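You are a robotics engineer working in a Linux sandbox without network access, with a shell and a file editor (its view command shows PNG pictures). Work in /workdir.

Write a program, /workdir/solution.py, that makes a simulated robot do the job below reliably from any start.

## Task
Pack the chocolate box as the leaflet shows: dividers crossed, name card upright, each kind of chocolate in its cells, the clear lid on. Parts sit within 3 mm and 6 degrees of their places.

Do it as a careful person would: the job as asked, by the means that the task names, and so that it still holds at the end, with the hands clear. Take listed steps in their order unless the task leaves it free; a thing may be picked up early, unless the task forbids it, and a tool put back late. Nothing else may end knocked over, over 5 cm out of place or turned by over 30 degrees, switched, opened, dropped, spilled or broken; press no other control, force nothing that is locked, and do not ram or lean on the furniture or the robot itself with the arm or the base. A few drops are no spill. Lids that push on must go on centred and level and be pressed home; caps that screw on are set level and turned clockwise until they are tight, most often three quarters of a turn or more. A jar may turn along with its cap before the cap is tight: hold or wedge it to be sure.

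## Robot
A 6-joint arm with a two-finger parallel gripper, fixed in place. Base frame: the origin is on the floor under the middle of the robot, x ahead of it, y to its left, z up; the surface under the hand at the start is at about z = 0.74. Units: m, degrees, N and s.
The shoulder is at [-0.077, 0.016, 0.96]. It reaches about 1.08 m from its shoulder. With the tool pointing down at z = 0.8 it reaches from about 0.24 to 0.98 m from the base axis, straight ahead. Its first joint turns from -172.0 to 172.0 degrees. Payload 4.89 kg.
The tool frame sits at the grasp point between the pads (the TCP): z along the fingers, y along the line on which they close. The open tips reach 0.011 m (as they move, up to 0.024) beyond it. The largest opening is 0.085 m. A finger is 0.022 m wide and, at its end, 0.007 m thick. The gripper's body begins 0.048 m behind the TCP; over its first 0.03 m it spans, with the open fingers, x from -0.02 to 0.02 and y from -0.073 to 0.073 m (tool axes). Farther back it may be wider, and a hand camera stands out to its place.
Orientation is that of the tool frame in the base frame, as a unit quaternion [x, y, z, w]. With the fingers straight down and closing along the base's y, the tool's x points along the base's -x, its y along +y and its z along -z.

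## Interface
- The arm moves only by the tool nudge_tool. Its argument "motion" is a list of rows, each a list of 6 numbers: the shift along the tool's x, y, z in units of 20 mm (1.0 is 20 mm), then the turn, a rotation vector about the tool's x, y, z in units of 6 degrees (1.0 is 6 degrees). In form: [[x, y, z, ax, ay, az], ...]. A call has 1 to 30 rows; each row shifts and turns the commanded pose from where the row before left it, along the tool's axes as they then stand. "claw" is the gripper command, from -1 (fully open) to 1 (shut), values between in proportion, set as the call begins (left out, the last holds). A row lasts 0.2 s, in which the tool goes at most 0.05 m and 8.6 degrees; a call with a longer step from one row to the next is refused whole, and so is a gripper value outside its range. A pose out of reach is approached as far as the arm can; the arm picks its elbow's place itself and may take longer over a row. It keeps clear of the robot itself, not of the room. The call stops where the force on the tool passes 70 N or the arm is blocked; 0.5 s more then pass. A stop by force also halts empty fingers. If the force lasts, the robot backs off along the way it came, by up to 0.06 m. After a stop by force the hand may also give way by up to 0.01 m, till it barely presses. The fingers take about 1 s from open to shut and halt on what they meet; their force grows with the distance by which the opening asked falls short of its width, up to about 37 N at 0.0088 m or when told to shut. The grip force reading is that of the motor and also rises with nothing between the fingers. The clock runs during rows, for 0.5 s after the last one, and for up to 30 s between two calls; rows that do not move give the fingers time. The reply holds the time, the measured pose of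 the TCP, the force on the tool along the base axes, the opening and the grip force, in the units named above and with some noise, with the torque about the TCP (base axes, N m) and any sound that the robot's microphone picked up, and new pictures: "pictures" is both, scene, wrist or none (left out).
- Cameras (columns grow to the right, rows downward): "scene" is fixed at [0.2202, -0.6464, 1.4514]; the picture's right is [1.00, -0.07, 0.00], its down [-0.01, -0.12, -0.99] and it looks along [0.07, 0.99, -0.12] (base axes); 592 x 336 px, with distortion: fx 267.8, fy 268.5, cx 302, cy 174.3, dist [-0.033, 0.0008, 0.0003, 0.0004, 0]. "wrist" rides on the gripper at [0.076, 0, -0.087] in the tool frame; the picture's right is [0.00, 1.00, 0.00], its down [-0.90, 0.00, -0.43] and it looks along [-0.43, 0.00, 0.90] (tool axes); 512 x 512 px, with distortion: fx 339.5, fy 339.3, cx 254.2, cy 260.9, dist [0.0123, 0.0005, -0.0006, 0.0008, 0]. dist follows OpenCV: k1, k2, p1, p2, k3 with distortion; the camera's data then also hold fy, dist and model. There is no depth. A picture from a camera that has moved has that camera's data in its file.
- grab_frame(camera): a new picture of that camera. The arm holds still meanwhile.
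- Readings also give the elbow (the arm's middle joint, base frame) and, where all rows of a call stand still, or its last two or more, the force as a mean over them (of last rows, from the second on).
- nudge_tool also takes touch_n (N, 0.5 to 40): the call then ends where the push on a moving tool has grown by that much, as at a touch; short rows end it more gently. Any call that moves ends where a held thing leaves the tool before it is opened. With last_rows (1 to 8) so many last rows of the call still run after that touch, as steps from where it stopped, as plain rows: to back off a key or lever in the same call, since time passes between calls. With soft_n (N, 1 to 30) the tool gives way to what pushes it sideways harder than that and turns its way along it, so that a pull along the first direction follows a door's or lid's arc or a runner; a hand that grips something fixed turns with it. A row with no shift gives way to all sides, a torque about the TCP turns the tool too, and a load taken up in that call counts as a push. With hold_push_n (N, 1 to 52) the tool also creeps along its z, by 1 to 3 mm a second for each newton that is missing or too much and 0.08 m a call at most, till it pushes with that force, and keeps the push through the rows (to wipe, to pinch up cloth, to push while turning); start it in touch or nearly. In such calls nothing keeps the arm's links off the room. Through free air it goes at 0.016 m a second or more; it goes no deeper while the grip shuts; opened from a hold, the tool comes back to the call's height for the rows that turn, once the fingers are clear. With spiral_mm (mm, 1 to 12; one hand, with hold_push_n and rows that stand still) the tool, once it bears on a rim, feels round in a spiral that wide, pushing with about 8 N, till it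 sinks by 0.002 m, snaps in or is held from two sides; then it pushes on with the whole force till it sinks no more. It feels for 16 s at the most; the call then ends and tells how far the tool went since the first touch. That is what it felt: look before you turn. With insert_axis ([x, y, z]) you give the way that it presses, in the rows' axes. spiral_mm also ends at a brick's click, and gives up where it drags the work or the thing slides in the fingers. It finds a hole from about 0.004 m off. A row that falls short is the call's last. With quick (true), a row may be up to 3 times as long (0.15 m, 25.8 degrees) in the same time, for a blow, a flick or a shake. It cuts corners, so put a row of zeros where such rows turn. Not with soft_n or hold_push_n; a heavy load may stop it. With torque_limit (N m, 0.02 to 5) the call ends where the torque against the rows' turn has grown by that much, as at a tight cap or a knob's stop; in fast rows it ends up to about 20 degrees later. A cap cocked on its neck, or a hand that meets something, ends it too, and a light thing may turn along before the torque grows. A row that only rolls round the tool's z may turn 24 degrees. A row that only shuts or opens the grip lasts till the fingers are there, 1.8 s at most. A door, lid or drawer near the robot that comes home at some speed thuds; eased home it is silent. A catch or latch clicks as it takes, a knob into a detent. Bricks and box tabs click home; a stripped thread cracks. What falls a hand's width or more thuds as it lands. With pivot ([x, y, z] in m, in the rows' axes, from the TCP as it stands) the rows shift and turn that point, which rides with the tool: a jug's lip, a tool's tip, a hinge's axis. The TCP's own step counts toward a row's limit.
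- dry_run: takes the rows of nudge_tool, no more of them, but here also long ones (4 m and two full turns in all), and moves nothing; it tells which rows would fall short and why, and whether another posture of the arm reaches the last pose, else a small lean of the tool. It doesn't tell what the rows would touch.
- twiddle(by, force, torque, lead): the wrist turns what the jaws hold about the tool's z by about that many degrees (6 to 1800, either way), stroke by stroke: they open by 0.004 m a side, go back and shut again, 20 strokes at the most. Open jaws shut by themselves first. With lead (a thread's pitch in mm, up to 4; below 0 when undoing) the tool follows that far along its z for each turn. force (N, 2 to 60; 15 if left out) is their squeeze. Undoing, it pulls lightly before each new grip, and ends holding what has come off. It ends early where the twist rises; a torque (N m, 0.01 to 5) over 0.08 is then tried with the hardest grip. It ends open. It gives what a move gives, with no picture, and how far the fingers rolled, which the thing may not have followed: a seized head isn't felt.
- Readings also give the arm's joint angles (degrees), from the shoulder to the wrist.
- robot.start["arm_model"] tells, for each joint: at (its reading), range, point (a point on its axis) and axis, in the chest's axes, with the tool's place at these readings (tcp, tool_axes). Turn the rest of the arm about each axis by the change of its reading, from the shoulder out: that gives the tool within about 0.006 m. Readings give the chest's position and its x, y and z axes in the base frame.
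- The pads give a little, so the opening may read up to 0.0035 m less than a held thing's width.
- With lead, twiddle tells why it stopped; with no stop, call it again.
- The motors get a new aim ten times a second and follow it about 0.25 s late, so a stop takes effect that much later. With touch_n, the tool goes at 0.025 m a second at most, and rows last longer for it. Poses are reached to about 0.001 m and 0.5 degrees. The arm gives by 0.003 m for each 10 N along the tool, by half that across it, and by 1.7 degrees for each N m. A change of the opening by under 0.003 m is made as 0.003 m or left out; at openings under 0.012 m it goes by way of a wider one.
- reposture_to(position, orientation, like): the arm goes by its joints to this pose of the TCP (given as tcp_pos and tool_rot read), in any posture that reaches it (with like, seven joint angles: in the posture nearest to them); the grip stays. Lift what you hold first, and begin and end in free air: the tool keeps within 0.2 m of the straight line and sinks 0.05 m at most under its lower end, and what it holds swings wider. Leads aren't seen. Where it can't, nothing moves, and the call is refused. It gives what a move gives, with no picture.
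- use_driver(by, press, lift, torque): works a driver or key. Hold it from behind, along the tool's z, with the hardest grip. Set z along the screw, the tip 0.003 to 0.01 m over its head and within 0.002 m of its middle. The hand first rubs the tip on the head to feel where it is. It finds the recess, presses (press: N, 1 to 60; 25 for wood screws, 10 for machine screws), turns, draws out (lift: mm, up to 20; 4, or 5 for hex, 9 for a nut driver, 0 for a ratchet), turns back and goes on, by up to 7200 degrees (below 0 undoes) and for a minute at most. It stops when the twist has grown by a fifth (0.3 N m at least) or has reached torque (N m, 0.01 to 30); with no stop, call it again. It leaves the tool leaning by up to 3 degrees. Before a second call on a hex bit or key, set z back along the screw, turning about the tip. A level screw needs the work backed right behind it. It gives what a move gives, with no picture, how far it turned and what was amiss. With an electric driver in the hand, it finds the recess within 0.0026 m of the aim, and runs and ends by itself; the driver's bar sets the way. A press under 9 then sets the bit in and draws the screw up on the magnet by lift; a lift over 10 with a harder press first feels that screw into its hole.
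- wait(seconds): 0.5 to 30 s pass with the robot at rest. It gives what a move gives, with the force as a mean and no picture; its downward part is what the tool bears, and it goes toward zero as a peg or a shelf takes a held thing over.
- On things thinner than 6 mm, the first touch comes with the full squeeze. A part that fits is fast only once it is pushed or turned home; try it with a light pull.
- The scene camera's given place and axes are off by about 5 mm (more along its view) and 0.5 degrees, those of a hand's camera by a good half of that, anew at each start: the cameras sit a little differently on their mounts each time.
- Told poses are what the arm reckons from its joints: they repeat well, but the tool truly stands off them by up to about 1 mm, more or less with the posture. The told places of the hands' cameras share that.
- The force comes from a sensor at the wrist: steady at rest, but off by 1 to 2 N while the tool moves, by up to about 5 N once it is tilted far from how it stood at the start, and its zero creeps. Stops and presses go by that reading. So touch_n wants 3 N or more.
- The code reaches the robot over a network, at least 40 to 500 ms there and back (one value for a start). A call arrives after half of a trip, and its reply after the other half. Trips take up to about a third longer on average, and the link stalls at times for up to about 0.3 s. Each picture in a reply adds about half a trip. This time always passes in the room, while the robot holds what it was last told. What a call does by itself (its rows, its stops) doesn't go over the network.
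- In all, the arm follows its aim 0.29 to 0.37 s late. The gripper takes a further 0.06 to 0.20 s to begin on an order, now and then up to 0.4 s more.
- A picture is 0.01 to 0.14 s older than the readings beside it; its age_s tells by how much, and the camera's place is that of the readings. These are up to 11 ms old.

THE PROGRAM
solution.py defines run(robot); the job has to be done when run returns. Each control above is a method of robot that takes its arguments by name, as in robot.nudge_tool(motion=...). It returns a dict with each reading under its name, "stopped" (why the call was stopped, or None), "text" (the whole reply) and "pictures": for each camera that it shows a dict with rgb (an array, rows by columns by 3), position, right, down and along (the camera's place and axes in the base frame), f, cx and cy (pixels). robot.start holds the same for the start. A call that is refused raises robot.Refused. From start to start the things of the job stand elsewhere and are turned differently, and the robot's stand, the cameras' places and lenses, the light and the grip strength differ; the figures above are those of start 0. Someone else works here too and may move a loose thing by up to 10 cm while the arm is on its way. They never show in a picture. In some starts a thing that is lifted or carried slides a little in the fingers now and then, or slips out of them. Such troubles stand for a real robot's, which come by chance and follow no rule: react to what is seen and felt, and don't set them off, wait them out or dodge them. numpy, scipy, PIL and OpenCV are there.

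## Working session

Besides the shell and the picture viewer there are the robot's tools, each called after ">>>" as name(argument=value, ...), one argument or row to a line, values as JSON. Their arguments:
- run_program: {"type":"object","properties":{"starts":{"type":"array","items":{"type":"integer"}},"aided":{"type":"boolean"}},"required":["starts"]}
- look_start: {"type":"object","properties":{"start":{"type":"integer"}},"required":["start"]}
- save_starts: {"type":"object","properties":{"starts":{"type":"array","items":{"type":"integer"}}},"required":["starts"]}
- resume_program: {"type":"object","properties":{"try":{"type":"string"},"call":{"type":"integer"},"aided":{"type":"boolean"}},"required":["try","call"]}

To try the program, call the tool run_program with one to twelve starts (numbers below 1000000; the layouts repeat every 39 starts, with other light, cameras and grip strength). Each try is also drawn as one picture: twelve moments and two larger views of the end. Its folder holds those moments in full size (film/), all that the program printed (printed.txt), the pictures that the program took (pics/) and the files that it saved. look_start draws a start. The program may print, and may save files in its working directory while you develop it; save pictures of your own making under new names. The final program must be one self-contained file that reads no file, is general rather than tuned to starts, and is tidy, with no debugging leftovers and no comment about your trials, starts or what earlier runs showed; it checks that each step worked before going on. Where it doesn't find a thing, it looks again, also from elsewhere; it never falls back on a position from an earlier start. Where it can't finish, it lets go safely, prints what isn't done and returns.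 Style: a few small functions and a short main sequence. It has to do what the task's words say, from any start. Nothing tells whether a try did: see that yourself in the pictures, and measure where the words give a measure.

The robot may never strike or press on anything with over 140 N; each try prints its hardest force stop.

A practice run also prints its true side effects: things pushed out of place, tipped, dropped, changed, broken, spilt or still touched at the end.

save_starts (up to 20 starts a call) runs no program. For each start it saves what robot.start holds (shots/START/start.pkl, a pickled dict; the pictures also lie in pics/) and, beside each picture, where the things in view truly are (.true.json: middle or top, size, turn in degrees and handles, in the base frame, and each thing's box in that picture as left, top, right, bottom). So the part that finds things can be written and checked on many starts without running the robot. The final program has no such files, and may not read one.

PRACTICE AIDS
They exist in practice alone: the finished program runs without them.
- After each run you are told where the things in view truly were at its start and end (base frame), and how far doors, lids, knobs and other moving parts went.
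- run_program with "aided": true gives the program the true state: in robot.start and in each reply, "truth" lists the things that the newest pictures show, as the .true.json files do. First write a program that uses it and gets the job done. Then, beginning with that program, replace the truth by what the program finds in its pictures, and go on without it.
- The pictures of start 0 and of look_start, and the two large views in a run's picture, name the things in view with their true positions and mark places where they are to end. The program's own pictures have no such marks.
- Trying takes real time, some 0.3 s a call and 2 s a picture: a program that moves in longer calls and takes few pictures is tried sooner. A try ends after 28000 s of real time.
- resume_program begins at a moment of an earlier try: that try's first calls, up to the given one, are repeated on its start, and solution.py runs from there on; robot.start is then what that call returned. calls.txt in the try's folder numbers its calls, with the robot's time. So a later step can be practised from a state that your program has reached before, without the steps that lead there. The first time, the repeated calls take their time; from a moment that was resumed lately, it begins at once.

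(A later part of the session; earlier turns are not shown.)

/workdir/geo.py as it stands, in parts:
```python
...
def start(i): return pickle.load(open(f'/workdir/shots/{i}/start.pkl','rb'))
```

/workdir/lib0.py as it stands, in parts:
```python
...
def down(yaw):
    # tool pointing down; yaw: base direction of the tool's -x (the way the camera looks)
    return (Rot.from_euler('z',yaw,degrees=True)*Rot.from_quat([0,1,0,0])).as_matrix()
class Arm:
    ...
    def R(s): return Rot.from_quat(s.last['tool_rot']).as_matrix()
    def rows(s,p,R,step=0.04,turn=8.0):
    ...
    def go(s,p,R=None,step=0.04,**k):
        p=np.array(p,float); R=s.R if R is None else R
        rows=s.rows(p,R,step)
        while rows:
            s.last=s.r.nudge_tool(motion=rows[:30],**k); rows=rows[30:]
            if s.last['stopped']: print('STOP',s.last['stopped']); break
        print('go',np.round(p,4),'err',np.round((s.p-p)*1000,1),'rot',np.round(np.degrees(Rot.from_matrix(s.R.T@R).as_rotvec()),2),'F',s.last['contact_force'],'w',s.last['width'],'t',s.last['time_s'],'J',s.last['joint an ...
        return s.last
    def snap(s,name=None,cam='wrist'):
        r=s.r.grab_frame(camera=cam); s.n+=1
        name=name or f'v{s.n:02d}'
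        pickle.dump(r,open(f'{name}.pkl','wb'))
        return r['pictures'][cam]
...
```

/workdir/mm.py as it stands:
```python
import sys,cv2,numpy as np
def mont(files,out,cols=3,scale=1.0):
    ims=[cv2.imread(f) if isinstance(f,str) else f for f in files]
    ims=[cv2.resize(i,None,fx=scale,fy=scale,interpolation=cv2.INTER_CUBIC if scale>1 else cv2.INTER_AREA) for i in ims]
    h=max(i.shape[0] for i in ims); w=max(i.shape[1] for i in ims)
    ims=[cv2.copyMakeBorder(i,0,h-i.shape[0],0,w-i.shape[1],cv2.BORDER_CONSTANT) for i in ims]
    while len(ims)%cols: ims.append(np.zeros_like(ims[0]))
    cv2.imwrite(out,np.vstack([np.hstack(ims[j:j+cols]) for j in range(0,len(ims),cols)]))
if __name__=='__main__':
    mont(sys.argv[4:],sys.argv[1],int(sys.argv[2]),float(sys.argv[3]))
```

View /workdir/tmp/a.png

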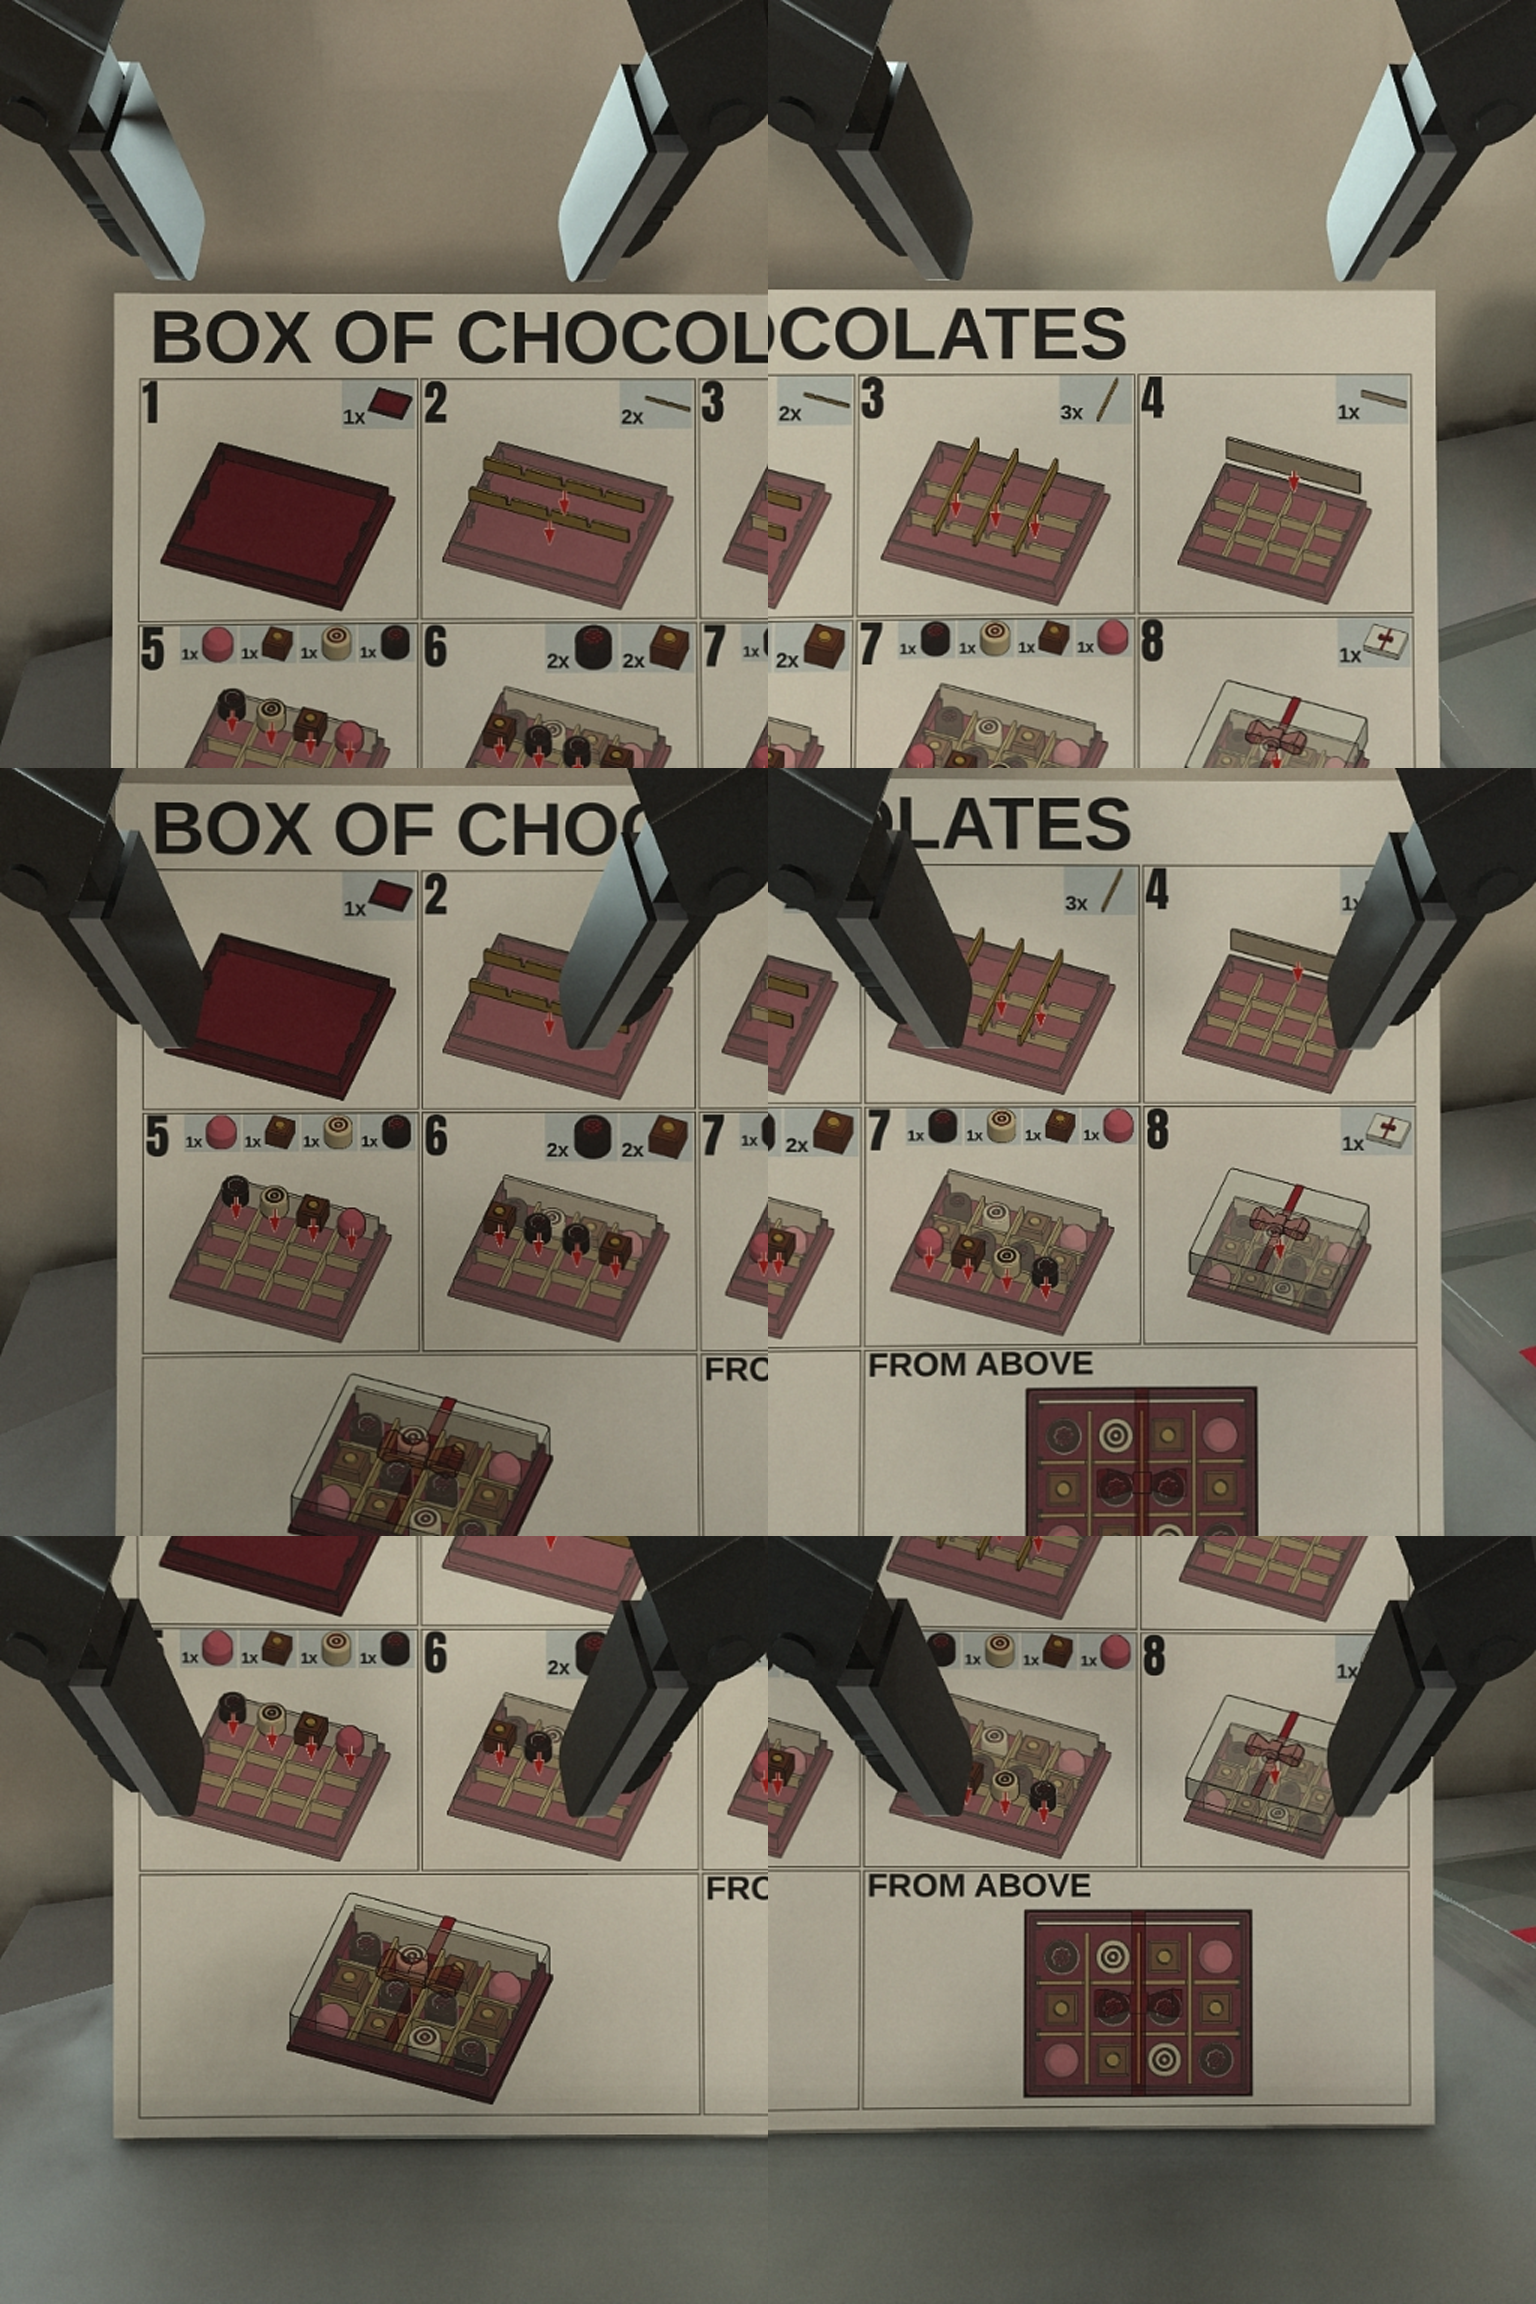

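View /workdir/tmp/b.png

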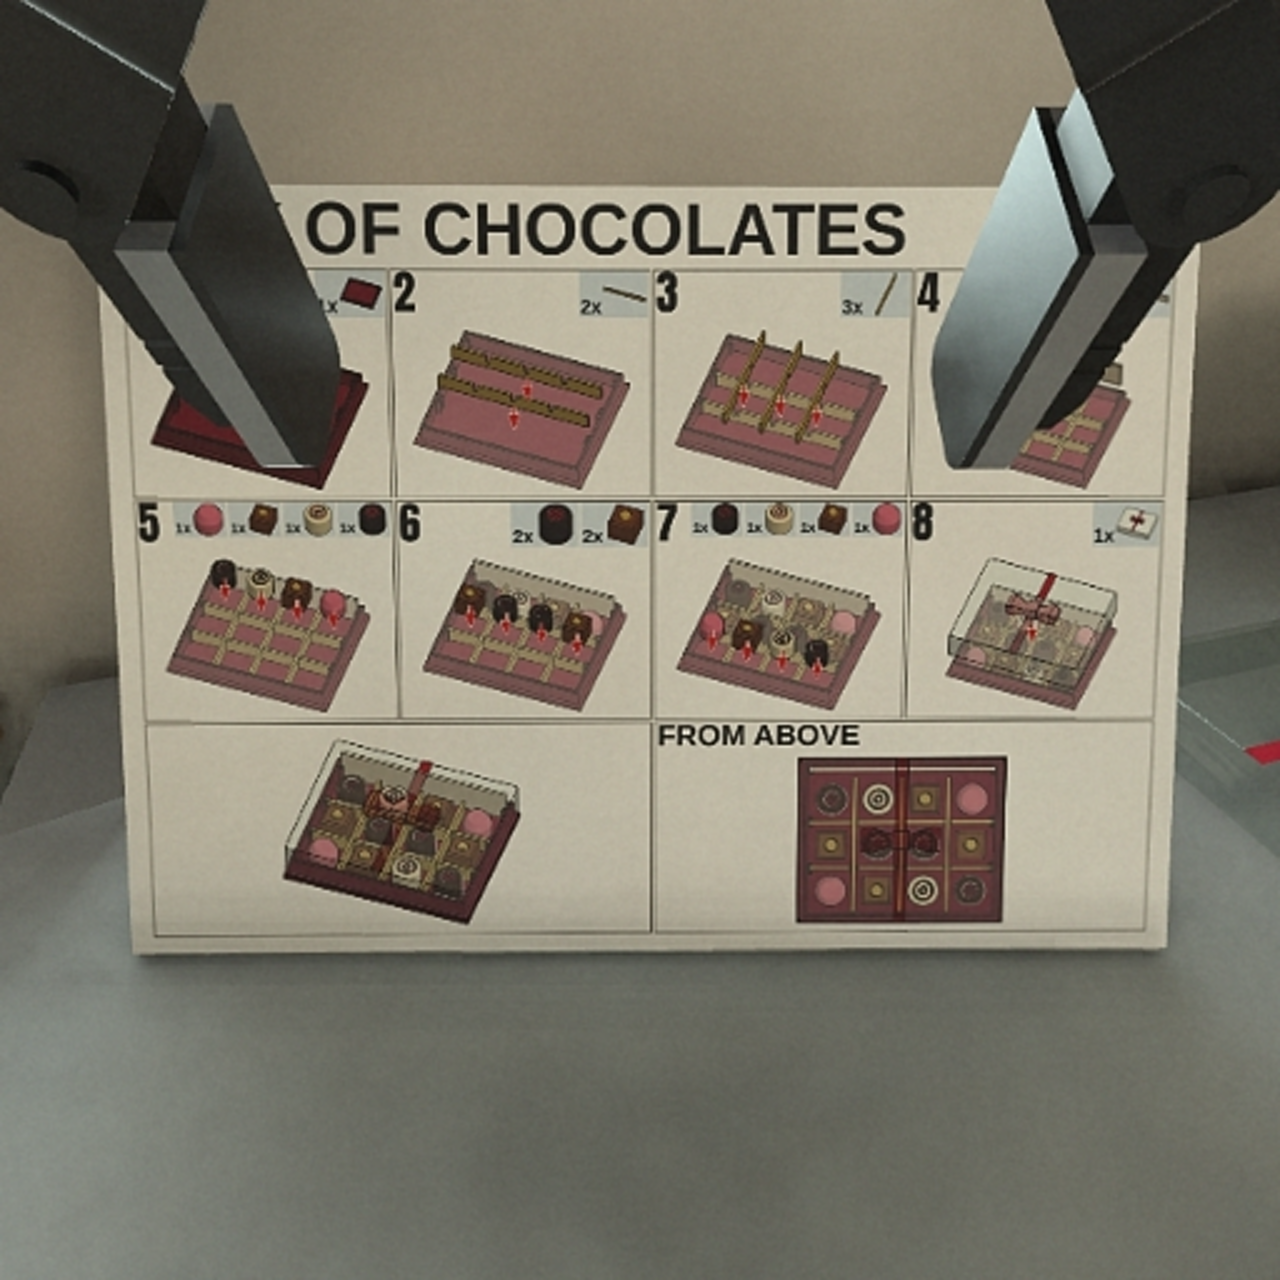

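```bash
cd /workdir; python3 - <<'E'
import pickle,cv2
from mm import mont
ims=[pickle.load(open(f'runs/004_start27/v{i:02d}.pkl','rb'))['pictures']['wrist']['rgb'][::-1,::-1,::-1].copy() for i in range(1,19)]
mont(ims[7:11],'tmp/a.png',2,1.7)
mont(ims[11:14],'tmp/b.png',2,1.7)
mont(ims[14:18],'tmp/c.png',2,1.5)
E
```

```text
(no output)
```

View /workdir/tmp/a.png

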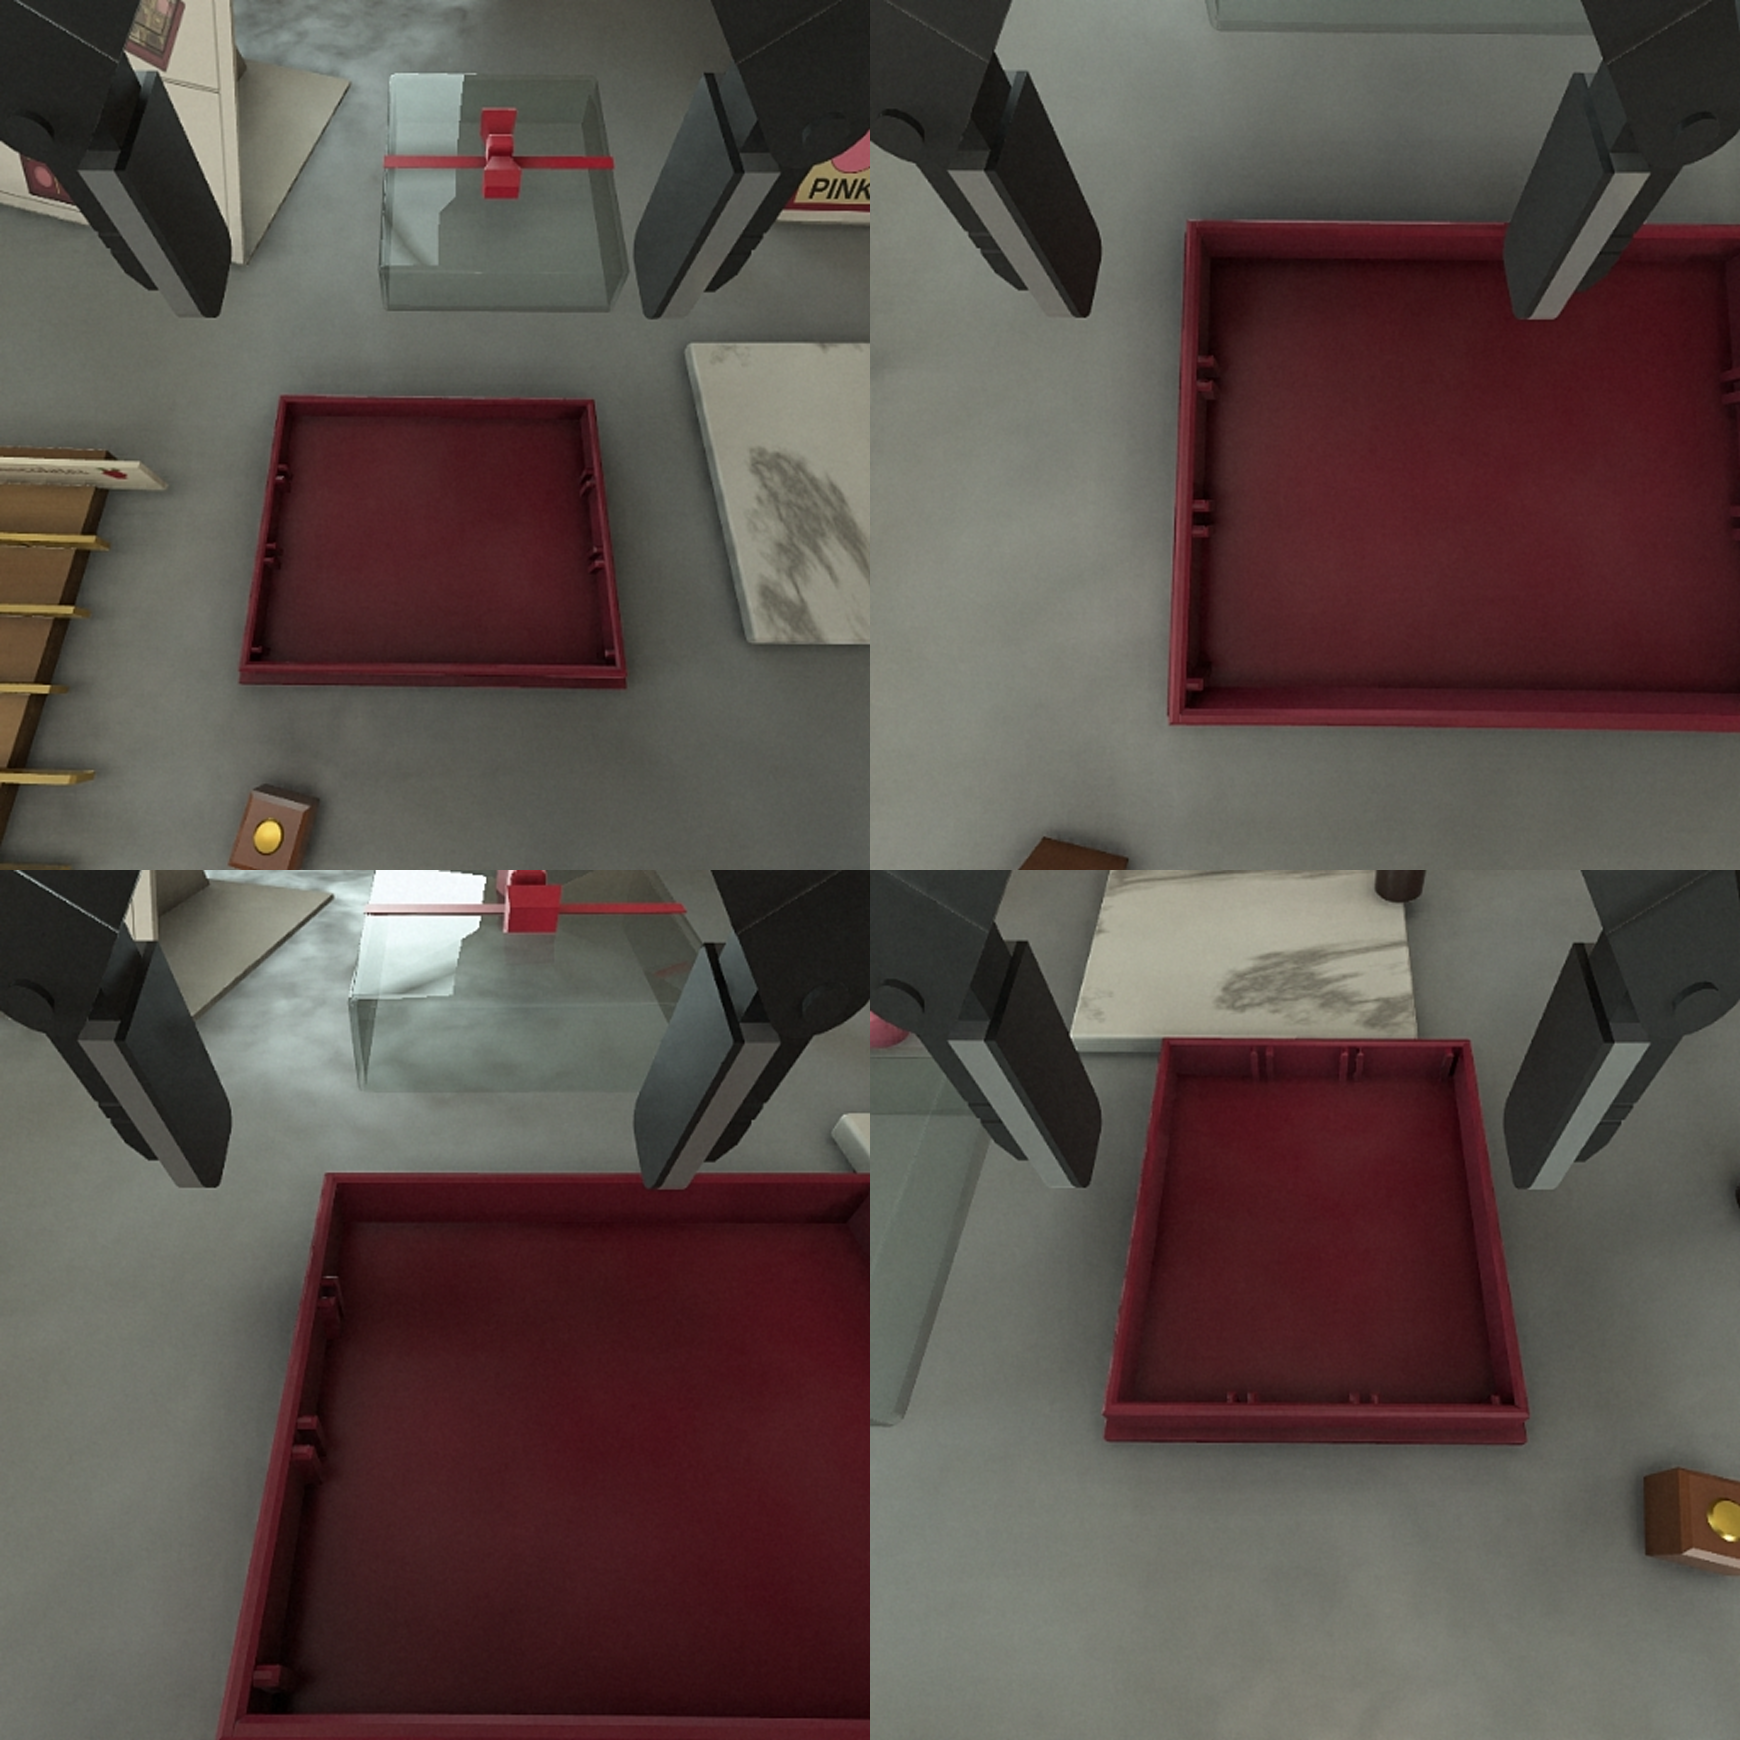

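View /workdir/tmp/b.png

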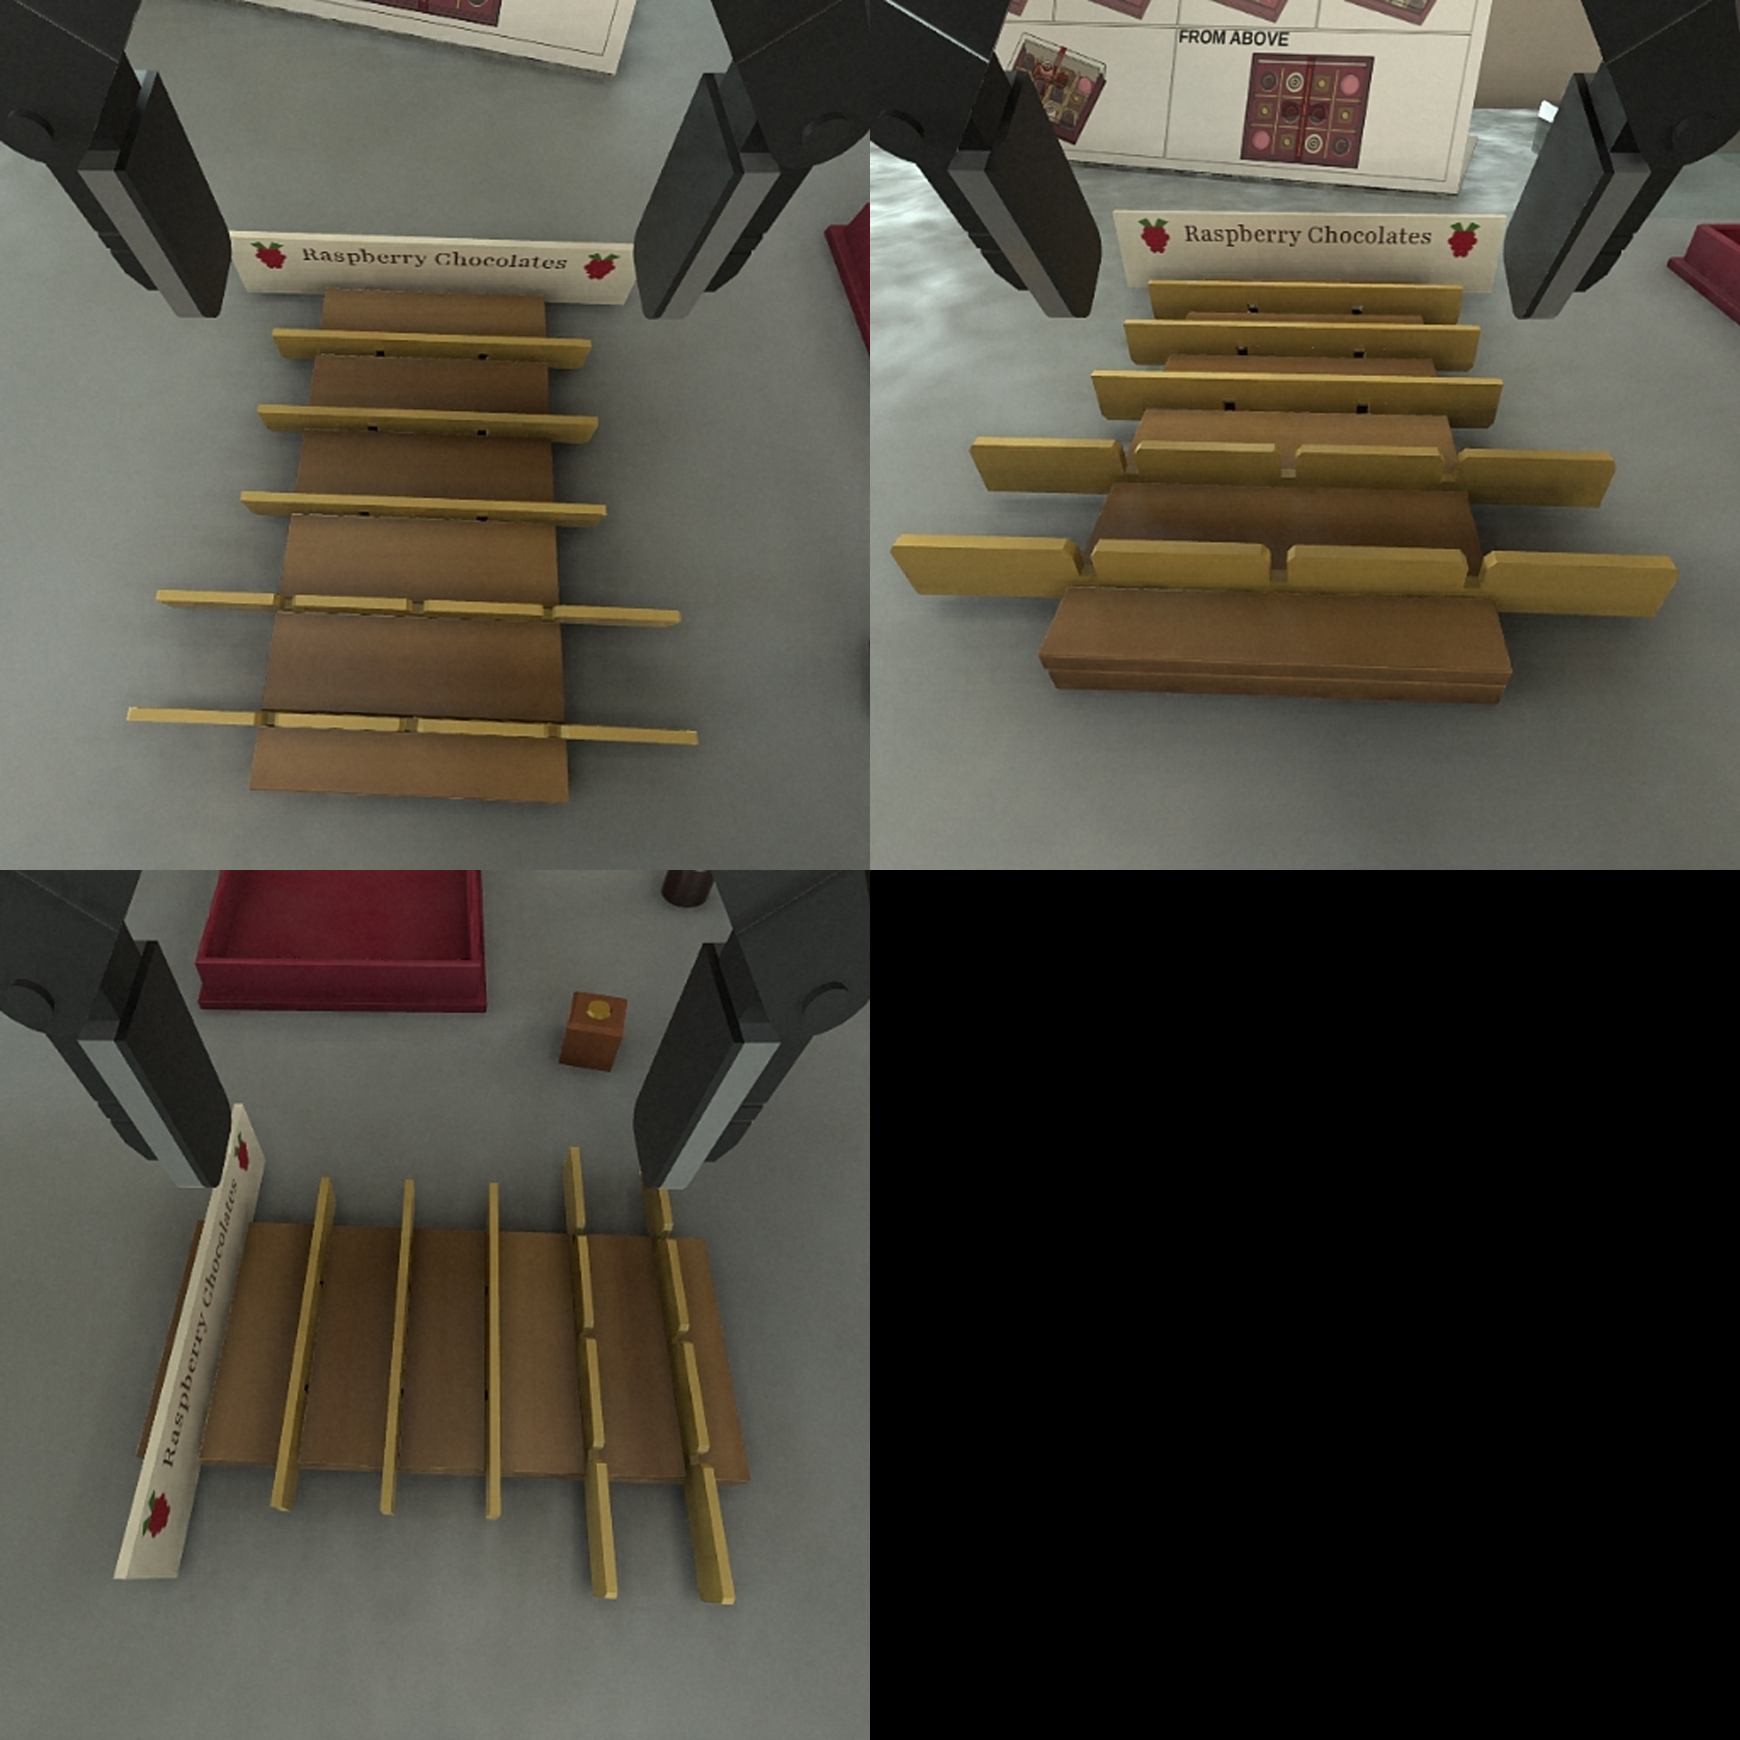

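View /workdir/tmp/c.png

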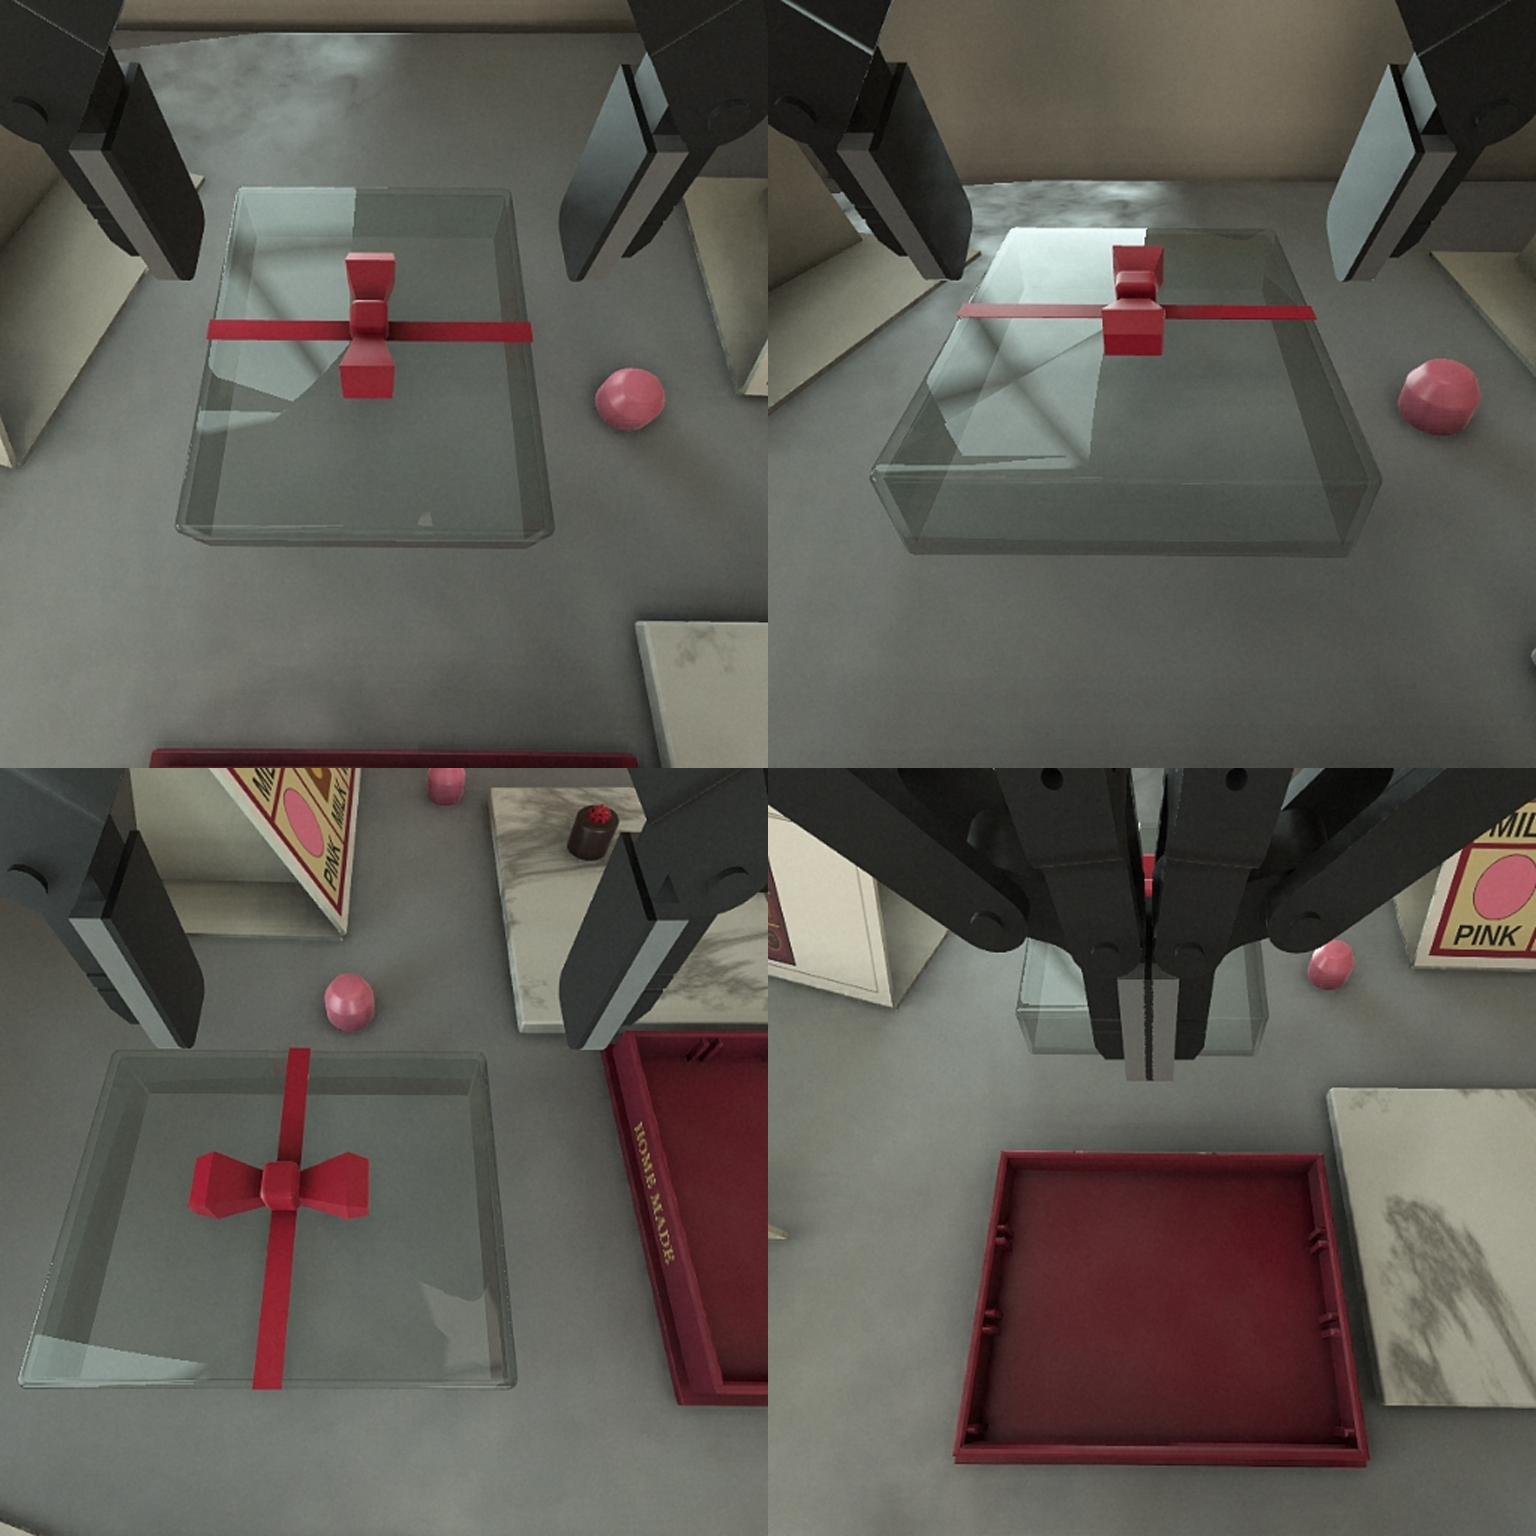

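```bash
cd /workdir; cat lib0.py > solution.py; cat >> solution.py <<'E'
def run(robot):
    a=Arm(robot)
    T={t['name']:t for t in robot.start['truth']}
    b=np.array(T['chocolate box']['centre'])
    Z=[0]*6
    def rep(tag,p,R):
        print(tag,'err',np.round((a.p-p)*1000,1),'rot',np.round(np.degrees(Rot.from_matrix(R.T@a.R).as_rotvec()),2),a.last['time_s'])
    for k,(p,y) in enumerate((([0.3,0.45,0.85],90),([0.42,0.5,0.83],0),([0.5,0.45,0.86],150))):
        p=np.array(p);R=down(y)
        a.go(p,R); rep('first',p,R)
        for i in range(2):
            a.last=robot.nudge_tool(motion=[Z]*3); rep('zero',p,R)
        a.last=robot.wait(seconds=1); rep('wait',p,R)
        for i in range(4):
            a.last=robot.nudge_tool(motion=a.rows(p,R)+[Z]*(k*2)); rep('corr',p,R)
        for i in range(3):
            a.last=robot.nudge_tool(motion=[[0.015,0,0,0,0,0]]); rep('x+0.3',p,R)
        for i in range(3):
            a.last=robot.nudge_tool(motion=[[0,0,0,0,0,0.03]]); rep('rz+.18',p,R)
        a.last=robot.nudge_tool(motion=[[0,0,0.1,0,0,0]]*10); rep('z20',p,R)
        a.last=robot.nudge_tool(motion=[[0,0,0.5,0,0,0]]*2,touch_n=4); rep('z20touch',p,R)
    a.go([0.3,0.42,0.80],down(90))
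    for c in (-1,0,0.2,0.4,0.6,1):
        a.last=robot.nudge_tool(motion=[Z],claw=c); 
        w=a.last['width'],a.last['grasp_force']
        a.go([0.3,0.42,0.772],down(90))
        a.last=robot.nudge_tool(motion=[[0,0,0.04,0,0,0]]*30,touch_n=4)
        print('touch',c,w,a.p,a.last['contact_force'],a.last['stopped'])
        a.go([0.3,0.42,0.80],down(90)); a.snap(f'f{c}')
    a.go([b[0],b[1],0.88],down(90),claw=-1)
    for y in (90,180,135,45,0,-90):
        for z in (0.88,0.83):
            d=np.array([np.cos(np.radians(y)),np.sin(np.radians(y)),0])
            r=a.snap('tmp'); b=np.array([t for t in robot.grab_frame(camera='scene')['truth'] if t['name']=='chocolate box'][0]['centre']) if 0 else b
            a.go(np.array([b[0],b[1],z])+d*0.03,down(y)); a.snap()
E
sed -i "/r=a.snap('tmp')/d" solution.py
```

```text
(no output)
```

>>> run_program(
  starts=[30],
  aided=true,
)

```text
start 30: the program ran to its end; ended at 148 s after 104 calls; force stops 0; side effects: none; picture: runs/005_start30/film.png
truly, at the start (base frame, m): chocolate box middle [0.42, 0.604, 0.751], turned 0.0 degrees; long divider middle [0.195, 0.425, 0.756], turned -4.0 degrees; long divider middle [0.197, 0.457, 0.756], turned -4.0 degrees; short divider middle [0.199, 0.489, 0.756], turned -4.0 degrees; short divider middle [0.201, 0.52, 0.756], turned -4.0 degrees; short divider middle [0.203, 0.552, 0.756], turned -4.0 degrees; name card middle [0.205, 0.584, 0.764], turned -4.0 degrees; dark chocolate middle [0.676, 0.461, 0.754], turned -55.0 degrees; dark chocolate middle [0.429, 0.402, 0.754], turned -14.0 degrees; dark chocolate middle [0.577, 0.404, 0.754], turned 89.0 degrees; dark chocolate middle [0.83, 0.501, 0.754], turned 9.0 degrees; milk chocolate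 middle [0.282, 0.673, 0.751], turned 108.0 degrees; milk chocolate middle [0.489, 0.488, 0.751], turned 85.0 degrees; milk chocolate middle [0.736, 0.616, 0.761], turned -89.0 degrees; milk chocolate middle [0.78, 0.734, 0.751], turned 147.0 degrees; pink chocolate middle [0.347, 0.462, 0.752], turned 130.0 degrees
truly, at the end (base frame, m): chocolate box middle [0.443, 0.583, 0.751], turned 0.0 degrees; long divider middle [0.19, 0.425, 0.756], turned -4.0 degrees; long divider middle [0.196, 0.457, 0.756], turned -4.0 degrees; short divider middle [0.198, 0.489, 0.756], turned -4.0 degrees; short divider middle [0.201, 0.521, 0.756], turned -4.0 degrees; short divider middle [0.203, 0.553, 0.756], turned -4.0 degrees; name card middle [0.205, 0.584, 0.764], turned -4.0 degrees; dark chocolate middle [0.676, 0.461, 0.754], turned -55.0 degrees; dark chocolate middle [0.429, 0.402, 0.754], turned -14.0 degrees; dark chocolate middle [0.577, 0.404, 0.754], turned 89.0 degrees; dark chocolate middle [0.83, 0.501, 0.754], turned 9.0 degrees; milk chocolate middle [0.282, 0.673, 0.751], turned 108.0 degrees; milk chocolate middle [0.489, 0.488, 0.751], turned 85.0 degrees; milk chocolate middle [0.736, 0.616, 0.761], turned -89.0 degrees; milk chocolate middle [0.78, 0.734, 0.751], turned 147.0 degrees; pink chocolate middle [0.347, 0.462, 0.752], turned 130.0 degrees
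4.3, 19.0, 0.0, 125.7, 144.7, 90.3, -45.4]
go [0.3   0.42  0.772] err [-0.4 -0.1 -0.5] rot [ 0.08 -0.08  0.16] F [0.5, 0.1, -0.3] w 0.0 t 113.2 J [44.2, 22.9, 0.0, 126.5, 149.3, 90.0, -46.0]
touch 1 (0.0, 22.7) [0.2997 0.4198 0.7638] [0.7, -0.7, 0.2] stopped in row 12: the force on the tool changed by as much as was asked; the commanded pose now lies on the row's line, as far along as the tool got
go [0.3  0.42 0.8 ] err [-0.3  0.   0.3] rot [0.   0.16 0.16] F [0.7, -0.4, -0.7] w 0.0 t 117.5 J [44.2, 18.9, 0.0, 125.8, 144.7, 89.9, -46.0]
go [0.42  0.604 0.88 ] err [ 0.1  0.7 -0.3] rot [-0.   -0.49  0.16] F [0.4, -0.5, -0.5] w 0.0851 t 120.0 J [48.3, 35.4, 0.0, 82.5, 117.6, 90.3, -41.8]
go [0.42  0.634 0.88 ] err [0.3 0.2 0. ] rot [-0.08  0.08 -0.4 ] F [0.6, -0.4, 0.0] w 0.0851 t 121.0 J [49.8, 38.4, 0.0, 77.5, 116.0, 90.0, -39.8]
go [0.42  0.634 0.83 ] err [ 0.4  0.  -0.3] rot [-0.16  0.16  0.16] F [0.4, 0.3, -0.1] w 0.0851 t 122.7 J [49.8, 41.6, 0.0, 80.1, 121.9, 89.9, -40.4]
go [0.39  0.604 0.88 ] err [ 0.1 -0.4  0.6] rot [-0.23  0.    0.11] F [0.6, 0.0, -0.3] w 0.0851 t 126.3 J [50.0, 33.3, 0.0, 86.2, 119.6, 89.9, -130.0]
go [0.39  0.604 0.83 ] err [ 0.3  0.3 -0.3] rot [ 0.23 -0.    0.  ] F [0.3, -0.4, -0.3] w 0.0851 t 127.9 J [50.1, 37.1, 0.0, 88.3, 125.2, 90.1, -129.9]
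go [0.3988 0.6252 0.88  ] err [-0.5 -0.5  0.1] rot [ 0.11 -0.04 -0.03] F [0.6, -0.5, -0.5] w 0.0851 t 130.4 J [50.7, 36.1, 0.0, 81.4, 117.4, 90.0, -84.2]
go [0.3988 0.6252 0.83  ] err [ 0.4  0.5 -0.4] rot [-0.02  0.26  0.08] F [0.4, 0.0, 0.3] w 0.0851 t 132.2 J [50.6, 39.6, 0.0, 83.8, 123.5, 89.7, -84.5]
go [0.4412 0.6252 0.88  ] err [-0.6 -0.3  0.6] rot [-0.24  0.27 -0.33] F [0.6, -0.1, -0.4] w 0.0851 t 135.8 J [48.2, 38.6, 0.0, 77.1, 116.0, 90.2, 3.5]
go [0.4412 0.6252 0.83  ] err [ 0.3 -0.2  0.2] rot [ 0.11  0.04 -0.08] F [0.4, -0.1, 0.1] w 0.0851 t 137.7 J [48.0, 42.0, 0.0, 79.2, 121.2, 89.9, 3.1]
go [0.45  0.604 0.88 ] err [ 0.6  0.  -0.7] rot [0.   0.   0.23] F [0.6, 0.0, -0.8] w 0.0851 t 140.2 J [46.4, 37.2, 0.0, 79.7, 116.9, 90.0, 46.1]
go [0.45  0.604 0.83 ] err [-0.4  0.5  0.7] rot [-0.11 -0.11 -0.11] F [0.4, -0.4, -0.2] w 0.0851 t 141.9 J [46.5, 40.5, 0.0, 81.9, 122.2, 90.0, 46.5]
go [0.42  0.574 0.88 ] err [-0.1  0.  -0.1] rot [ 0.08  0.24 -0.08] F [0.6, 0.1, -0.8] w 0.0851 t 145.5 J [46.6, 32.1, 0.0, 88.2, 120.3, 90.2, 136.7]
go [0.42  0.574 0.83 ] err [ 0.  -0.2  0. ] rot [ 0.   -0.16 -0.  ] F [0.6, -0.4, 0.1] w 0.0851 t 147.2 J [46.4, 35.7, 0.0, 90.8, 126.7, 89.9, 136.4]
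```

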